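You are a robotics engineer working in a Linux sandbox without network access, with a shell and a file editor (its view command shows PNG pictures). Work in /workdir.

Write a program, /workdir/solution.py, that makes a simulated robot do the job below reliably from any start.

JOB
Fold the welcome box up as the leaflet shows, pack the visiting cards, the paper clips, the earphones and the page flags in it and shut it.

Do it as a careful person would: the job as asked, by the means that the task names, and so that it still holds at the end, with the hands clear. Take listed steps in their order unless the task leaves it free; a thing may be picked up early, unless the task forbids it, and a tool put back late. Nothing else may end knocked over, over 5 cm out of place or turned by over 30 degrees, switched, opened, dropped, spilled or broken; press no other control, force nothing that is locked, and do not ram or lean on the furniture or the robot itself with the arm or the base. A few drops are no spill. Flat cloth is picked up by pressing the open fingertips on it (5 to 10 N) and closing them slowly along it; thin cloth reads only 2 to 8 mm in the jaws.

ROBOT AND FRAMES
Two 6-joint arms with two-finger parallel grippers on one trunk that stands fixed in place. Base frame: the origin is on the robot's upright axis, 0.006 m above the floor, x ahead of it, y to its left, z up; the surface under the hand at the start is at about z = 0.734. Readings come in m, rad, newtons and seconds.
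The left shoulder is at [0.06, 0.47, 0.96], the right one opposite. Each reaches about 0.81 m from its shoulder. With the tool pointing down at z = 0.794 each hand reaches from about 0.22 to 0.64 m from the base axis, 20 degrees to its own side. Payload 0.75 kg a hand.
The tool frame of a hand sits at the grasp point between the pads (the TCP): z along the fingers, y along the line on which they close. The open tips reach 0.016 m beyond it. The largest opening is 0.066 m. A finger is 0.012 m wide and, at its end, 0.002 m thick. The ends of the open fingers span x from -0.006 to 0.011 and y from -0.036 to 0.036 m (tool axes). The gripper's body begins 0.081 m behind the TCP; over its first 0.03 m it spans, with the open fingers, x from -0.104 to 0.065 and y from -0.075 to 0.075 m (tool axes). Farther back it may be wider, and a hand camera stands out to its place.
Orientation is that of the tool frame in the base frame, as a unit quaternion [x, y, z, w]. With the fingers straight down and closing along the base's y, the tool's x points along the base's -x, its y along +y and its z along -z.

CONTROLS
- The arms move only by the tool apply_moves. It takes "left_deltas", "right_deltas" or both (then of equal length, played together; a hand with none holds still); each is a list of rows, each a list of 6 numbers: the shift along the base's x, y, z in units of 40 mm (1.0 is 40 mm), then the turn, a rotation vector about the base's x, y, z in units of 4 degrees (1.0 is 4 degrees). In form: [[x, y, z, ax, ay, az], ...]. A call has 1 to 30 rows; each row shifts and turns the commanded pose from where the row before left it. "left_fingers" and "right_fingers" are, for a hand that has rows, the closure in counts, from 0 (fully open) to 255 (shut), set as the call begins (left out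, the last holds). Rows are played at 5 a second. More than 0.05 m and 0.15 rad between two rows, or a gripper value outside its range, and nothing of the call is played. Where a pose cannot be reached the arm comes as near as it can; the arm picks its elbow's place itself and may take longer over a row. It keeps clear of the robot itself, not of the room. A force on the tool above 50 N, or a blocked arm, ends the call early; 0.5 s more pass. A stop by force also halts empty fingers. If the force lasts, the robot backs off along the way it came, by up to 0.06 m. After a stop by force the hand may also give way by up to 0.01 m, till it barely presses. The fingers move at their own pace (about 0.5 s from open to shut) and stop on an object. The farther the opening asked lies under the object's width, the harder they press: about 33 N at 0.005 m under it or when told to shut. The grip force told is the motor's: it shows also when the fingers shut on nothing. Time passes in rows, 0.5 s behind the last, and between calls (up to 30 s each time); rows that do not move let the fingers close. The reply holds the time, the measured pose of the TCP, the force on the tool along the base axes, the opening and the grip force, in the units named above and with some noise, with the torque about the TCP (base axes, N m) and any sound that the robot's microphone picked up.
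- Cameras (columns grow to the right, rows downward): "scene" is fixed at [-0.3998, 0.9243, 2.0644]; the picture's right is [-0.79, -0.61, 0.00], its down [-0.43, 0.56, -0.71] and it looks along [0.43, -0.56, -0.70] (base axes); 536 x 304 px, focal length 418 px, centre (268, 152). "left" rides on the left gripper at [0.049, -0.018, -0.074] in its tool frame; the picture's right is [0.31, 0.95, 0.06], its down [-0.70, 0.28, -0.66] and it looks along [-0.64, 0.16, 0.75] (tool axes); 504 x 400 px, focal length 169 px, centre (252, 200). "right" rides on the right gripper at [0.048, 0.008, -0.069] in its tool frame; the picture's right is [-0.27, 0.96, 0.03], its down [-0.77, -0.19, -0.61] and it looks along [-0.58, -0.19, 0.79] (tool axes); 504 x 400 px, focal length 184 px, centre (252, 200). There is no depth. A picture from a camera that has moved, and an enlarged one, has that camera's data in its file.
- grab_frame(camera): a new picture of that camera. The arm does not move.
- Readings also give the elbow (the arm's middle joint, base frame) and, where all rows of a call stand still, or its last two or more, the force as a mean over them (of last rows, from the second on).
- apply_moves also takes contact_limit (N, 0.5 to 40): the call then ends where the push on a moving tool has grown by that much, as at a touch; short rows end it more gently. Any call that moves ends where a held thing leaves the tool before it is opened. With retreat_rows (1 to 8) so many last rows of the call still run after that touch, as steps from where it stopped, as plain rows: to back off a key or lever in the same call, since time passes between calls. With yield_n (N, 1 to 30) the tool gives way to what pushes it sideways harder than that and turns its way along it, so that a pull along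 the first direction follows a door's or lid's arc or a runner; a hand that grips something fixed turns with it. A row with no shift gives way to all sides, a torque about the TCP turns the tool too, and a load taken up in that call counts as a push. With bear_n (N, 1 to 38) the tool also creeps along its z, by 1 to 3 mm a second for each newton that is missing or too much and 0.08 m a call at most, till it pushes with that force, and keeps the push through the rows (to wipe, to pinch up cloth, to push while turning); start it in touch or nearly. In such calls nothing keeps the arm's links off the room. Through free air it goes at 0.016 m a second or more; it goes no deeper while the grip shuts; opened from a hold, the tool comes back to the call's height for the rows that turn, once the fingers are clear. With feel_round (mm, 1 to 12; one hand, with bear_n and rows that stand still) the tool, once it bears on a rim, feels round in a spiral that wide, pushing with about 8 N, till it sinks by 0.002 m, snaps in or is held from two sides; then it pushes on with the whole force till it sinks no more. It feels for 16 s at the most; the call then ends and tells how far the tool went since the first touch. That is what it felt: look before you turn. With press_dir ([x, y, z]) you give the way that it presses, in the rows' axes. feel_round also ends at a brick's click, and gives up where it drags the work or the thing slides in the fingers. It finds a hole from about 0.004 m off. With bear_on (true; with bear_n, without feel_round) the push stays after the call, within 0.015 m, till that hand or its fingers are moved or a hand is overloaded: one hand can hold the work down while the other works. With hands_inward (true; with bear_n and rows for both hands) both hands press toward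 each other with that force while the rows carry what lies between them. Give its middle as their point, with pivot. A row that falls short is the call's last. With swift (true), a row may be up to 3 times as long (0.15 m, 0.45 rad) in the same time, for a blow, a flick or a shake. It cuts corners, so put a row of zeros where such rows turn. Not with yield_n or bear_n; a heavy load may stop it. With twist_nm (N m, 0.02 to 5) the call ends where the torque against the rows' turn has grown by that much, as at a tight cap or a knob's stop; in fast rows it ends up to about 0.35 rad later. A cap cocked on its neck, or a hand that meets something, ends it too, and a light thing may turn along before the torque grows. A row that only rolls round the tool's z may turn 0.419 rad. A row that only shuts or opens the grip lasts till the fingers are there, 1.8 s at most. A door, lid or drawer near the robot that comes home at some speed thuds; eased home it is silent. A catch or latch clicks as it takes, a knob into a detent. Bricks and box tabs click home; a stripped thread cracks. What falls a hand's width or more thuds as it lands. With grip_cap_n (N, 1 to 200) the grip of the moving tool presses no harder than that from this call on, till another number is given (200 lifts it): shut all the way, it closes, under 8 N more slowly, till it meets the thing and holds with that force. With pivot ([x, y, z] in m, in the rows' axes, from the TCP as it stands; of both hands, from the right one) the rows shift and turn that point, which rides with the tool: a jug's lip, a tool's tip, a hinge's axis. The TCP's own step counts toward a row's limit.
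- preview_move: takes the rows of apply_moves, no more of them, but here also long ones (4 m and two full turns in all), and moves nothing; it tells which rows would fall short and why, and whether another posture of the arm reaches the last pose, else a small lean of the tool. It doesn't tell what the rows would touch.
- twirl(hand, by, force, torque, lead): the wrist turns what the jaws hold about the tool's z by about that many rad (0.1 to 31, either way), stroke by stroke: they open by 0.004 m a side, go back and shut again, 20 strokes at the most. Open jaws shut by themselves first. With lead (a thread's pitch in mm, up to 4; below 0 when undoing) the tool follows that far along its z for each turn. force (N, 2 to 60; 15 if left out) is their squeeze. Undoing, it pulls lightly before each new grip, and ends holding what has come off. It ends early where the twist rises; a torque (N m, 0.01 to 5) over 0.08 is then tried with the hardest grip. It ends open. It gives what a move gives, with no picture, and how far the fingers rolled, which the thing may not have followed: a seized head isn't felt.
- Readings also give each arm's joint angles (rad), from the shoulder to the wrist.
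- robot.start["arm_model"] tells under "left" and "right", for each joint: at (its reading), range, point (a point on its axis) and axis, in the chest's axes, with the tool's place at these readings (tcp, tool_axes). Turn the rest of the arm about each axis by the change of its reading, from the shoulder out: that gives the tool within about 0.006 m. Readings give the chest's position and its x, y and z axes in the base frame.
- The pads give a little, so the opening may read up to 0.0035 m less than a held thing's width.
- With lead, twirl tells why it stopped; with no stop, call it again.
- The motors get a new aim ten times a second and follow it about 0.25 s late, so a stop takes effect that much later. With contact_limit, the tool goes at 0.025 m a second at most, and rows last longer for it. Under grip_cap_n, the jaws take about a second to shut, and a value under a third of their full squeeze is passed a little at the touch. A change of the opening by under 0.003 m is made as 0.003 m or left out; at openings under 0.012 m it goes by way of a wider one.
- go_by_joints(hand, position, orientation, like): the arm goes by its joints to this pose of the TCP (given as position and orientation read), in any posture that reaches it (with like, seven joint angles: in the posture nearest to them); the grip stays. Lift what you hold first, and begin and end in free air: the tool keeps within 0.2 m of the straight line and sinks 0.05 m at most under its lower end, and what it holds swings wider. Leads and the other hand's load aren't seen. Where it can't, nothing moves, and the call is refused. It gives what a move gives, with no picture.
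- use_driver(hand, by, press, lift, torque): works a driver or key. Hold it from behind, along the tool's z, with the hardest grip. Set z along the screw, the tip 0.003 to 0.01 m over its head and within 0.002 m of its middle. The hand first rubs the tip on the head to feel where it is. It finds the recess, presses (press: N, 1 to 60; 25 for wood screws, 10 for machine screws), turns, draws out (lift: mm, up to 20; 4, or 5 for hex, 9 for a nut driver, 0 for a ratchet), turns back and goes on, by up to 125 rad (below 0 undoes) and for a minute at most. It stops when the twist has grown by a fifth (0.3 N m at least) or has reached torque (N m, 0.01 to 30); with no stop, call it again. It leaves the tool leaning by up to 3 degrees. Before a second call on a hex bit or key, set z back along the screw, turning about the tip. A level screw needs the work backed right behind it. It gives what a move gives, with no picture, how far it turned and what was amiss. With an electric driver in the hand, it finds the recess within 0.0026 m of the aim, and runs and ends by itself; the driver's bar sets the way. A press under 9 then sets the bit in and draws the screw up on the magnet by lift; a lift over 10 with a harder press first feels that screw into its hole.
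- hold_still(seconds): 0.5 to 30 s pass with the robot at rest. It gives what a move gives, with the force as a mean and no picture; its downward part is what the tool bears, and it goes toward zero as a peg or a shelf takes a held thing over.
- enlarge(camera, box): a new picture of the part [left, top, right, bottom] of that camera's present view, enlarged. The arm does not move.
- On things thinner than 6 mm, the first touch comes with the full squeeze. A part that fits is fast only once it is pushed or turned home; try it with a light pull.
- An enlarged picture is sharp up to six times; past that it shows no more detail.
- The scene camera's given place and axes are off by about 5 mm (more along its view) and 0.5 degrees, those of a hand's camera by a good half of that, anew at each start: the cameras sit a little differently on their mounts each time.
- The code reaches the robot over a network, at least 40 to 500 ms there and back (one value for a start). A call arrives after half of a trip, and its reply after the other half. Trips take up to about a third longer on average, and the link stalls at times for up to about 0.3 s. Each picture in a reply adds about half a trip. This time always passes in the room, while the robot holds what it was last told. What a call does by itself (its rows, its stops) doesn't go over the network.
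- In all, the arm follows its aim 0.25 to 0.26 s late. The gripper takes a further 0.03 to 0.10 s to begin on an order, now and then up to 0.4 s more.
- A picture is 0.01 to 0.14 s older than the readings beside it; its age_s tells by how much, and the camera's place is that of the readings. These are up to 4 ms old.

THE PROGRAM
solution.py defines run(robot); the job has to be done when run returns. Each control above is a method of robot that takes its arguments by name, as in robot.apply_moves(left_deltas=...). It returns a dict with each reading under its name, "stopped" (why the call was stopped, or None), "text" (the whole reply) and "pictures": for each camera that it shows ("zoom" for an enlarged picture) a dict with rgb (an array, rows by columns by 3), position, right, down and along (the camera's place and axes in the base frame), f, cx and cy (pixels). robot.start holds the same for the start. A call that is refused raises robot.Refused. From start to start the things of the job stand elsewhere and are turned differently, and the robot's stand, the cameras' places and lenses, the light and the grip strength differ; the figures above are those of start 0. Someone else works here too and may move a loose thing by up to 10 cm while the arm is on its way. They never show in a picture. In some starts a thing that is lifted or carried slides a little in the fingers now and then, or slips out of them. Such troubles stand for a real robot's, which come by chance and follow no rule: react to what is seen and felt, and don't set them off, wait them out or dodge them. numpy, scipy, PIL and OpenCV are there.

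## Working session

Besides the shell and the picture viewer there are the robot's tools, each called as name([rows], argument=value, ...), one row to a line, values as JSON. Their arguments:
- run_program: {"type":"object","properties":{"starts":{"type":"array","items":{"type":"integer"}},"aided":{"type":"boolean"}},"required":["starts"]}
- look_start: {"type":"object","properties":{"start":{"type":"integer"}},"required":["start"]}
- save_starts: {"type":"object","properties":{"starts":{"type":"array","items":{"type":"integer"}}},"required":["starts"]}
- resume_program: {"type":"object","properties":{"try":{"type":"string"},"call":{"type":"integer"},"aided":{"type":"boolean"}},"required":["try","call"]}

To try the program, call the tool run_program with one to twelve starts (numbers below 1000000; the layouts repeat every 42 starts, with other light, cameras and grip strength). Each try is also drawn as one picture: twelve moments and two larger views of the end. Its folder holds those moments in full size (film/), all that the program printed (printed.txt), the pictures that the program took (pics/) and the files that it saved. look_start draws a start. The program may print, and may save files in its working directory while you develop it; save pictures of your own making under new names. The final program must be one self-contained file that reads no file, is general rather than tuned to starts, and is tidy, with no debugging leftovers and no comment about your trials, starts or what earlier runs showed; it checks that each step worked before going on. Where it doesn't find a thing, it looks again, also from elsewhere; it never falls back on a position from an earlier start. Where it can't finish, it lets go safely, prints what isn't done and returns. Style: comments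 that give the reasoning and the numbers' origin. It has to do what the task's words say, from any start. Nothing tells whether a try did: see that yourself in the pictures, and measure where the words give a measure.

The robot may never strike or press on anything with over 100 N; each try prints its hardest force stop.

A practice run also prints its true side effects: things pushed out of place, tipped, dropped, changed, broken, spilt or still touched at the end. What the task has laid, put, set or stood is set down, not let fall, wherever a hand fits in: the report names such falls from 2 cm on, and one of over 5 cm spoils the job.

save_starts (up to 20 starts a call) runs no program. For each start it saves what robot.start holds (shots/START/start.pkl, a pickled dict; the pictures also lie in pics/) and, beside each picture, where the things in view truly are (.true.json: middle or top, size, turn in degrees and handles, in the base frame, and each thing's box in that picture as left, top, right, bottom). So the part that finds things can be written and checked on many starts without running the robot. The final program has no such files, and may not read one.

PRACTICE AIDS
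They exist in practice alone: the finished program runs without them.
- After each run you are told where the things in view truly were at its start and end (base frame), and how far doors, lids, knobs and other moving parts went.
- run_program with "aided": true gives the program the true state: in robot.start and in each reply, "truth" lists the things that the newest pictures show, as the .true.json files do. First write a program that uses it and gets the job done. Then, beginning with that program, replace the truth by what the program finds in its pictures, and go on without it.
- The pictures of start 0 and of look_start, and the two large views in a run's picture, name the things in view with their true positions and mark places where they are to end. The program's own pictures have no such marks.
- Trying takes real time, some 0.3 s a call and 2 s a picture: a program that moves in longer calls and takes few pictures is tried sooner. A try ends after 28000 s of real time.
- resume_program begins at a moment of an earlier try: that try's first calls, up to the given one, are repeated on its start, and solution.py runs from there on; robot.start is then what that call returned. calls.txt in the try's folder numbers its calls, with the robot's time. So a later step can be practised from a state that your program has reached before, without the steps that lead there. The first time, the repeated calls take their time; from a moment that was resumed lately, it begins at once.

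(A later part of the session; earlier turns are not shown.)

```bash
cd /workdir && ls -la && wc -l src/*.py dev/*.py
```

```text
total 888
drwxr-xr-x  9 agent agent   4096 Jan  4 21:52 .
drwxr-xr-x 22 root  root    4096 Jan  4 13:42 ..
drwxr-xr-x  2 agent agent   4096 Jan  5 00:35 dev
-rw-r--r--  1 agent agent 489716 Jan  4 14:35 fing.pkl
-rw-r--r--  1 agent agent  32489 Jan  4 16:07 fr.pkl
-rw-r--r--  1 agent agent    335 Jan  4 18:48 l.sh
-rw-r--r--  1 agent agent    170 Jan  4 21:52 l2.sh
-rw-r--r--  1 agent agent  62773 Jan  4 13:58 log.pkl
-rw-r--r--  1 agent agent    533 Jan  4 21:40 mk.sh
-rw-r--r--  1 agent agent    505 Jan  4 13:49 mont.py
-rw-r--r--  1 agent agent    157 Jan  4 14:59 p.sh
drwxr-xr-x  2 agent agent   4096 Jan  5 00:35 pics
drwxr-xr-x 99 agent agent   4096 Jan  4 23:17 runs
drwxr-xr-x 22 agent agent   4096 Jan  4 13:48 shots
-rw-r--r--  1 agent agent 102286 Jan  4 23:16 solution.py
drwxr-xr-x  2 agent agent   4096 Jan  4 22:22 src
drwxr-xr-x  2 agent agent   4096 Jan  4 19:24 src_old60
-rw-r--r--  1 agent agent    352 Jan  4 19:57 st.sh
drwxr-xr-x  3 agent agent   4096 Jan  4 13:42 start0
-rw-r--r--  1 agent agent 135397 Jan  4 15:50 state.pkl
-rw-r--r--  1 agent agent    148 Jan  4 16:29 v.sh
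   394 src/a_motion.py
   313 src/b_vision.py
   114 src/c_eyes.py
   630 src/d_fold.py
   223 src/e_pack.py
     4 src/f_main.py
    60 dev/calfit.py
    39 dev/calmodel.py
    11 dev/calq.py
    26 dev/col.py
    15 dev/dry.py
     2 dev/e1.py
    14 dev/e2.py
    20 dev/e_cal.py
    20 dev/e_fr.py
    12 dev/e_shut.py
    33 dev/env.py
    23 dev/fr.py
    12 dev/geom.py
   173 dev/harness.py
    18 dev/lay.py
    87 dev/lib0.py
   182 dev/lib1.py
    68 dev/steps.py
    18 dev/stiff.py
     9 dev/sub.py
    10 dev/t1.py
     6 dev/t10.py
    11 dev/t11.py
     8 dev/t12.py
     8 dev/t13.py
    13 dev/t2.py
    10 dev/t3.py
    17 dev/t4.py
     8 dev/t5.py
     9 dev/t6.py
    11 dev/t7.py
    10 dev/t8.py
    18 dev/t9.py
    14 dev/util.py
  2673 total
```

```bash
cd /workdir && cat src/a_motion.py
```

```text
from collections import defaultdict, namedtuple
from itertools import product

import cv2
import numpy as np
from scipy import ndimage, optimize
from scipy.spatial.transform import Rotation

# ======================================================================== geometry
# Lengths are in mm, angles in degrees and forces in N; only joint angles are in rad.

EX, EY, EZ = np.eye(3)
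ZERO = np.zeros(3)
norm = np.linalg.norm


class Trouble(Exception):
    """A step has not worked."""


def until(done, attempts, trouble):
    """Yields the attempts one by one for as long as done() is false."""
    for attempt in attempts:
        if done():
            return
        yield attempt
    if not done():
        raise Trouble(trouble)


def unit(vector):
    return np.asarray(vector, float) / norm(vector)


def sin(degrees):
    return np.sin(np.radians(degrees))


def cos(degrees):
    return np.cos(np.radians(degrees))


def spin(vector):
    """The matrix of a rotation vector (rad)."""
    return cv2.Rodrigues(np.asarray(vector, float))[0]


def spin_of(matrix):
    return Rotation.from_matrix(matrix).as_rotvec()


def turn(axis, degrees):
    return spin(unit(axis) * np.radians(degrees))


def tool(heading, lean_x=0.0, lean_y=0.0):
    """Tool axes: fingers down, tool x toward `heading`, then the hand leaned toward +y and +x."""
    return turn(EY, lean_x) @ turn(EX, -lean_y) @ turn(EZ, heading) @ np.diag([1.0, -1.0, -1.0])


def camera_pose(picture):
    axes = np.transpose([picture[name] for name in ('right', 'down', 'along')])
    return 1000 * np.array(picture['position']), spin(spin_of(axes))


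class Frame:
    """A level frame. With `hand` = -1 it is a mirror image, so one set of moves serves both ways round."""

    def __init__(self, origin=ZERO, yaw=0.0, hand=1):
        self.origin, self.yaw, self.hand = np.array(origin, float), yaw, hand
        self.mirror = np.diag([1.0, hand, 1.0])
        self.axes = turn(EZ, yaw) @ self.mirror

    def to_base(self, points):
        return self.origin + np.asarray(points, float) @ self.axes.T

    def from_base(self, points):
        return (points - self.origin) @ self.axes

    def tool_to_base(self, axes):
        return self.axes @ axes @ self.mirror

    def moved(self, x, y, yaw=0.0):
        return Frame(self.to_base([x, y, 0.0]), self.yaw + self.hand * yaw, self.hand)


# ======================================================================== the arms

# Link lengths and joint ranges as in robot.start["arm_model"]; the two arms are mirror images.
SHOULDER = np.array([60.0, -470.0, 960.0])
UPPER_ARM, FOREARM, HAND = np.array([60.0, 0.0, 300.0]), 300.0, 199.7
# Each joint acts as a spring (N m / rad) with dry friction. SAG is how far the arm's weight pulls a
# joint from its command (rad / N m), FRICTION how far the command must lead before the joint moves
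# (rad, plus a part that grows with the load). All are the slopes of reading against command.
STIFFNESS = np.array([80.0, 265.0, 227.0, 78.0, 37.0, 10.4])
SAG = np.array([0.0, 2.25, 2.7, 24.0, 10.0, 0.0]) / 1000
FRICTION = np.array([5.2, 3.0, 4.0, 2.1, 1.8, 4.9]) / 1000
LOAD_FRICTION = np.array([0.0, 1.2, 1.2, 0.0, 0.0, 0.0]) / 1000
WIDE = 66.0                   # the largest opening
TIPS = (2.0, 0.0, 16.0)       # the middle between the fingertips, in tool axes


class Posture:
    """Forward kinematics of one arm (side +1 is the left), with the torques of its own weight."""

    def __init__(self, side, q):
        waist = spin(EZ * q[0])
        upper = waist @ spin(EY * q[1])
        fore = upper @ spin(EY * (q[2] - np.pi / 2))
        rolled = fore @ spin(EX * q[3])
        bent = rolled @ spin(EY * q[4])
        elbow = SHOULDER + upper @ UPPER_ARM
        wrist = elbow + FOREARM * fore[:, 0]
        tcp = wrist + HAND * bent[:, 0]
        mirror = np.diag([1.0, -side, 1.0])
        self.tcp = mirror @ tcp
        self.axes = mirror @ bent @ spin(EX * q[5]) @ spin(EY * np.pi / 2) @ mirror
        self.joint_axes = -side * np.array([EZ, waist[:, 1], waist[:, 1], fore[:, 0], rolled[:, 1], bent[:, 0]]) @ mirror
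        self.joint_points = np.array([SHOULDER, SHOULDER, elbow, wrist, wrist, wrist]) @ mirror
        # Upper arm, forearm and hand as point masses (kg); each loads the joints before it.
        masses = (((SHOULDER + elbow) / 2, 0.8, 2), (elbow + 0.45 * (wrist - elbow), 1.1, 3), (wrist + 0.42 * (tcp - wrist), 0.8, 6))
        self.weight = sum(-9.81 * kg * self.levers(mirror @ at)[:, 2] * (np.arange(6) < joints) for at, kg, joints in masses)

    def levers(self, point):
        """How `point` moves for a turn of each joint (m / rad), and so each joint's torque per N there."""
        return np.cross(self.joint_axes, point - self.joint_points) / 1000


def joint_angles(side, tcp, axes):
    """Inverse kinematics with the elbow up and the wrist bent down; None if out of reach."""
    mirror = np.diag([1.0, -side, 1.0])
    axes = mirror @ axes @ mirror
    wrist = mirror @ tcp - HAND * axes[:, 2] - SHOULDER
    a, b, d = norm(UPPER_ARM), FOREARM, norm(wrist)
    if not abs(a - b) < d < a + b:
        return None
    waist, rise = np.arctan2(wrist[1], wrist[0]), np.arcsin(wrist[2] / d)
    shoulder = np.arctan2(UPPER_ARM[2], UPPER_ARM[0]) - rise - np.arccos((a * a + d * d - b * b) / (2 * a * d))
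    slope = rise - np.arccos((b * b + d * d - a * a) / (2 * b * d))
    m = (spin(EZ * waist) @ spin(-EY * slope)).T @ axes @ spin(-EY * np.pi / 2)
    return np.array([waist, shoulder, np.pi / 2 - slope - shoulder,
                     np.arctan2(m[1, 0], -m[2, 0]), np.arccos(min(m[0, 0], 1.0)), np.arctan2(m[0, 1], m[0, 2])])


def strain(side, tcp, axes):
    """How awkward a pose is: 0 if easy; from 1 on, the elbow or the wrist is nearly straight or a joint at its end."""
    q = joint_angles(side, tcp, axes)
    if q is None:
        return 99.0
    excess = np.array([(1.0 - q[2]) / 0.5, (0.7 - q[4]) / 0.4, (abs(q[3]) - 2.0) / 0.9, (abs(q[5]) - 2.5) / 0.4]).clip(0)
    return (excess ** 2 + excess ** 6).sum() / 2


# A place on a path, in the box's frame: the tool point `tip` is to be at `point` and to press with `force`.
Aim = namedtuple('Aim', 'point axes tip force', defaults=(TIPS, ZERO))


class Arm:
    """One arm: where it truly is, and which commands take it to an aim with a given force.

    The joints are too soft to be told a pose and believed. Every command is therefore the wanted
    joint angles plus the stretch that weight, friction and the wanted force will take from them.
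    """

    def __init__(self, rig, name, side):
        self.rig, self.name, self.side = rig, name, side
        # Errors of the readings, found by calibrate(): joint zeros (rad), the joints' unread give
        # under load (rad / N m), the shoulder's place (mm), and the camera's seat (mm, rad).
        self.zero, self.give, self.shift, self.seat = np.zeros(6), np.zeros(6), np.zeros(3), np.zeros(6)
        self.read(rig.robot.start)
        (tcp, axes), camera = self.reading, camera_pose(rig.robot.start['pictures'][name])
        self.mount = (camera[0] - tcp) @ axes, axes.T @ camera[1]
        self.sent = self.resting_command()[0], tool(180)     # it starts with a command to point straight down
        self.tip, self.way = np.array(TIPS), np.zeros(6)
        self.aim_here()

    def read(self, reply):
        self.reading = 1000 * np.array(reply[self.name + '_position']), Rotation.from_quat(reply[self.name + '_orientation']).as_matrix()
        self.opening = 1000 * reply[self.name + '_opening']
        # The pose is read more finely than the joints, so the joints are taken from it where they agree.
        coarse, fine = np.delete(reply[self.name + '_joint angles'], 2), joint_angles(self.side, *self.reading)
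        self.q = fine if fine is not None and abs(fine - coarse).max() < 0.1 else coarse

    def true_pose(self, q=None):
        q = self.q if q is None else q
        posture = Posture(self.side, q + self.zero + self.give * Posture(self.side, q).weight)
        return posture.tcp + self.shift, posture.axes

    def resting_command(self):
        """The command under which the arm stays where it is, as at the start and after a stop."""
        posture = Posture(self.side, self.q - SAG * Posture(self.side, self.q).weight)
        return posture.tcp, posture.axes

    def aim_here(self):
        (self.tcp, self.axes), self.force, self.q_aim = self.true_pose(), ZERO, self.q

    def where(self):
        """The true place, in the box's frame, of the tool point that was last aimed with."""
        tcp, axes = self.true_pose()
        return self.rig.frame.from_base(tcp + axes @ self.tip)

    def lag(self):
        return self.aim().point - self.where()

    def aim(self):
        frame = self.rig.frame
        return Aim(frame.from_base(self.tcp + self.axes @ self.tip), frame.axes.T @ self.axes @ frame.mirror,
                   frame.mirror @ self.tip, self.force @ frame.axes)

    def command(self, way=1.0):
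        """The pose to send so that the arm comes to its aim; `way` scales the lead against friction."""
        posture = Posture(self.side, self.q_aim)
        friction = (FRICTION + LOAD_FRICTION * abs(posture.weight)) * self.way * way
        push = posture.levers(posture.tcp + posture.axes @ self.tip) @ self.force / STIFFNESS
        stretched = Posture(self.side, self.q_aim - SAG * posture.weight + friction + push)
        return stretched.tcp, stretched.axes

    def follow(self, aims, step=30.0, opening=None, **options):
        self.rig.follow({self: aims}, step, {} if opening is None else {self: opening}, **options)

    def leg(self, aim, step, frame):
        """The straight way to an aim: how many rows it needs, and a function that aims at a part of it."""
        self.tip = frame.mirror @ aim.tip
        point, axes, force = self.tcp + self.axes @ self.tip, self.axes, self.force
        shift, change = frame.to_base(aim.point) - point, frame.axes @ aim.force - force
        swing = spin_of(frame.tool_to_base(aim.axes) @ axes.T)
        # 0.1 rad and 3 N a row leave room under the robot's limits for the added stretch.
        rows = int(np.ceil(max(norm(shift) / step, norm(swing) / 0.1, norm(change) / 3.0, 1)))
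        return rows, lambda part: self.set_aim(point + part * shift, spin(part * swing) @ axes, force + part * change)

    def set_aim(self, point, axes, force):
        tcp = point - axes @ self.tip
        q = joint_angles(self.side, tcp - self.shift, axes)
        if q is None:
            raise Trouble('the %s arm cannot reach that far' % self.name)
        q = q - self.zero - self.give * Posture(self.side, q).weight
        # The lead against friction changes sides once a joint has gone back by an encoder step (1.5 mrad).
        self.way = np.clip(self.way + (q - self.q_aim) / 0.0008, -1, 1)
        self.tcp, self.axes, self.force, self.q_aim = tcp, axes, force, q

    def go(self, axes, *points, tip=TIPS, force=ZERO, **options):
        self.follow([Aim(point, axes, tip, force) for point in points], **options)

    def swing(self, axes, point, tip=TIPS, frame=None, opening=None):
        """Goes through free air with all joints turning evenly, so that the wrist turns the way that it can."""
        frame = frame or self.rig.frame
        axes, tip = frame.tool_to_base(axes), frame.mirror @ tip
        goal = joint_angles(self.side, frame.to_base(point) - axes @ tip, axes)
        if goal is None:
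            raise Trouble('the %s arm cannot reach that far' % self.name)
        postures = [Posture(self.side, q) for q in np.linspace(joint_angles(self.side, self.tcp, self.axes), goal, 5)[[1, 2, 3, 4, 4, 4]]]
        self.follow([Aim(posture.tcp + posture.axes @ tip, posture.axes, tip) for posture in postures], 45, opening, frame=Frame())

    def nudge(self, *shifts, force=None, **options):
        """Goes through shifts that count from the present aim."""
        aim = self.aim()
        force = aim.force if force is None else force
        self.follow([aim._replace(point=aim.point + shift, force=force) for shift in shifts], **options)

    def settle(self, within=2.0):
        """In free air: shakes the friction out of the joints and trims away the error that is left.

        The robot's own commanded pose cannot be read, and it creeps by a mm or so in every long move.
        """
        for _ in range(4):
            self.way = np.where(self.way < 0, -1.0, 1.0)
            self.rig.play({self: [self.command(way) for way in (-0.9, -0.9, 1.0, 1.0)]})
            wanted = Posture(self.side, self.q_aim)
            miss, twist = self.reading[0] - wanted.tcp, spin_of(self.reading[1] @ wanted.axes.T)
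            # About 1 mm of a miss is the grain of encoders and motors, so small misses are trimmed by half only.
            gain = 0.5 if norm(miss) < 4 else 0.9
            self.sent = self.sent[0] + gain * miss, spin(0.5 * twist) @ self.sent[1]
            if norm(miss) < within:
                break

    def touch(self, direction=-EZ, reach=8.0):
        """From about 6 mm before a surface, goes on until the tip stays behind its aim; tells whether it did."""
        direction = unit(direction)
        self.nudge(9 * direction, step=2.0)
        for _ in range(int(reach / 2)):
            if self.lag() @ direction > 2.0:
                return True
            self.nudge(2 * direction, step=1.0)
        return False

    def press(self, force):
        """Presses with this force from where the tip is. No joint moves, so friction opposes the change of force."""
        point, change = self.rig.frame.to_base(self.where()), self.rig.frame.axes @ force - self.force
        self.set_aim(point, self.axes, self.force)
        self.way = np.clip(Posture(self.side, self.q).levers(point) @ change / (STIFFNESS * FRICTION), -1, 1)
        self.nudge(ZERO, force=np.array(force, float))

    def give_way(self, directions, limit=12.0):
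        """Lets the aim follow the tip along these directions, so that the force there is the one asked."""
        free, gone = np.array([unit(d) for d in directions]), ZERO
        for _ in range(7):
            lag = -free.T @ free @ self.lag()
            gone = gone + lag
            if norm(lag) < 0.7 or norm(gone) > limit:
                break
            self.nudge(lag)
        return norm(gone) <= limit

    def insist(self, directions, most, within=1.5):
        """Raises the force along these directions, to `most` at most, until the tip is at its aim."""
        free = np.array([unit(d) for d in directions])
        for _ in range(6):
            aim = self.aim()
            miss = free @ self.lag()
            if norm(miss) < within:
                return True
            levers = Posture(self.side, self.q_aim).levers(self.tcp + self.axes @ self.tip) @ self.rig.frame.axes
            more = free @ np.linalg.inv(levers.T @ (levers / STIFFNESS[:, None])) @ free.T @ miss / 1000
            # Less than 1 N more is lost in friction; more than 3 N at once may overshoot.
            old = free @ aim.force
            new = old + more * np.clip(norm(more), 1.0, 3.0) / norm(more)
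            if norm(new) > most:
                if norm(old) > most - 0.1:
                    break
                new *= most / norm(new)
            self.nudge(ZERO, force=aim.force + free.T @ (new - old))
        return False


class Rig:
    """The robot: both arms, the frame that they work in, and the arm that holds the box down."""

    def __init__(self, robot):
        self.robot, self.frame, self.holder, self.sounds = robot, Frame(), None, []
        self.arms = Arm(self, 'left', 1), Arm(self, 'right', -1)

    def take(self, reply):
        for arm in self.arms:
            arm.read(reply)
        for line in reply['text'].splitlines():
            if line.startswith('heard:'):
                self.sounds += line[6:].replace(',', ' ').split()

    def wait(self, seconds):
        self.take(self.robot.hold_still(seconds=seconds))

    def follow(self, paths, step=30.0, openings=None, frame=None, **options):
        """Takes some arms through equally many aims each, together, `step` mm a row at most."""
        rows = {arm: [] for arm in [*paths, self.holder] if arm}
        for aims in zip(*paths.values()):
            legs = [arm.leg(aim, step, frame or self.frame) for arm, aim in zip(paths, aims)]
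            count = max(length for length, _ in legs)
            for part in np.arange(1, count + 1) / count:
                for _, aim_at in legs:
                    aim_at(part)
                if self.holder and self.holder not in paths:
                    # The holding arm is as soft as the pushing one: it has to push back, or the box wanders.
                    self.holder.force = np.append(-0.8 * next(iter(paths)).force[:2], self.holder.force[2])
                for arm in rows:
                    rows[arm].append(arm.command())
        self.play(rows, openings, **options)

    def play(self, rows, openings=None, **options):
        """Sends a list of commanded poses for each of some arms, 30 rows a call."""
        fingers = {arm.name + '_fingers': int(round(255 * (1 - np.clip(width / WIDE, 0, 1)))) for arm, width in (openings or {}).items()}
        poses, restarts = list(zip(*rows.values())), 0
        while poses:
            steps, reached, before = [], [], [arm.sent for arm in rows]
            while len(reached) < len(poses) and len(steps) < 30:
                goal = poses[len(reached)]
                moves = [(tcp - arm.sent[0], spin_of(axes @ arm.sent[1].T)) for arm, (tcp, axes) in zip(rows, goal)]
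                # A row may be 50 mm and 0.15 rad long; a longer way is gone in parts.
                parts = np.ceil(max(max(norm(shift) / 48, norm(swing) / 0.145, 1) for shift, swing in moves))
                steps.append([np.append(shift / 40, np.degrees(swing) / 4) / parts for shift, swing in moves])
                for arm, (shift, swing) in zip(rows, moves):
                    arm.sent = arm.sent[0] + shift / parts, spin(swing / parts) @ arm.sent[1]
                if parts == 1:
                    reached.append(len(steps))
            deltas = {arm.name + '_deltas': [step[i].tolist() for step in steps] for i, arm in enumerate(rows)}
            try:
                reply = self.robot.apply_moves(**deltas, **fingers, **options)
            except self.robot.Refused as refusal:
                for arm, sent in zip(rows, before):
                    arm.sent = sent
                raise Trouble(refusal) from refusal
            self.take(reply)
            done, stop = len(reached), reply['stopped']
            if stop:
                for arm in rows:
                    arm.sent = arm.resting_command()
                restarts += 1
                if 'left the tool' not in stop or restarts > 4:
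                    for arm in rows:
                        arm.aim_here()
                    raise Trouble(stop)
                # Card that springs from between the fingers also counts as a lost load: just go on.
                row = int(stop.split('row ')[1].split()[0])
                done = sum(end < row for end in reached)
            poses = poses[done:]
```

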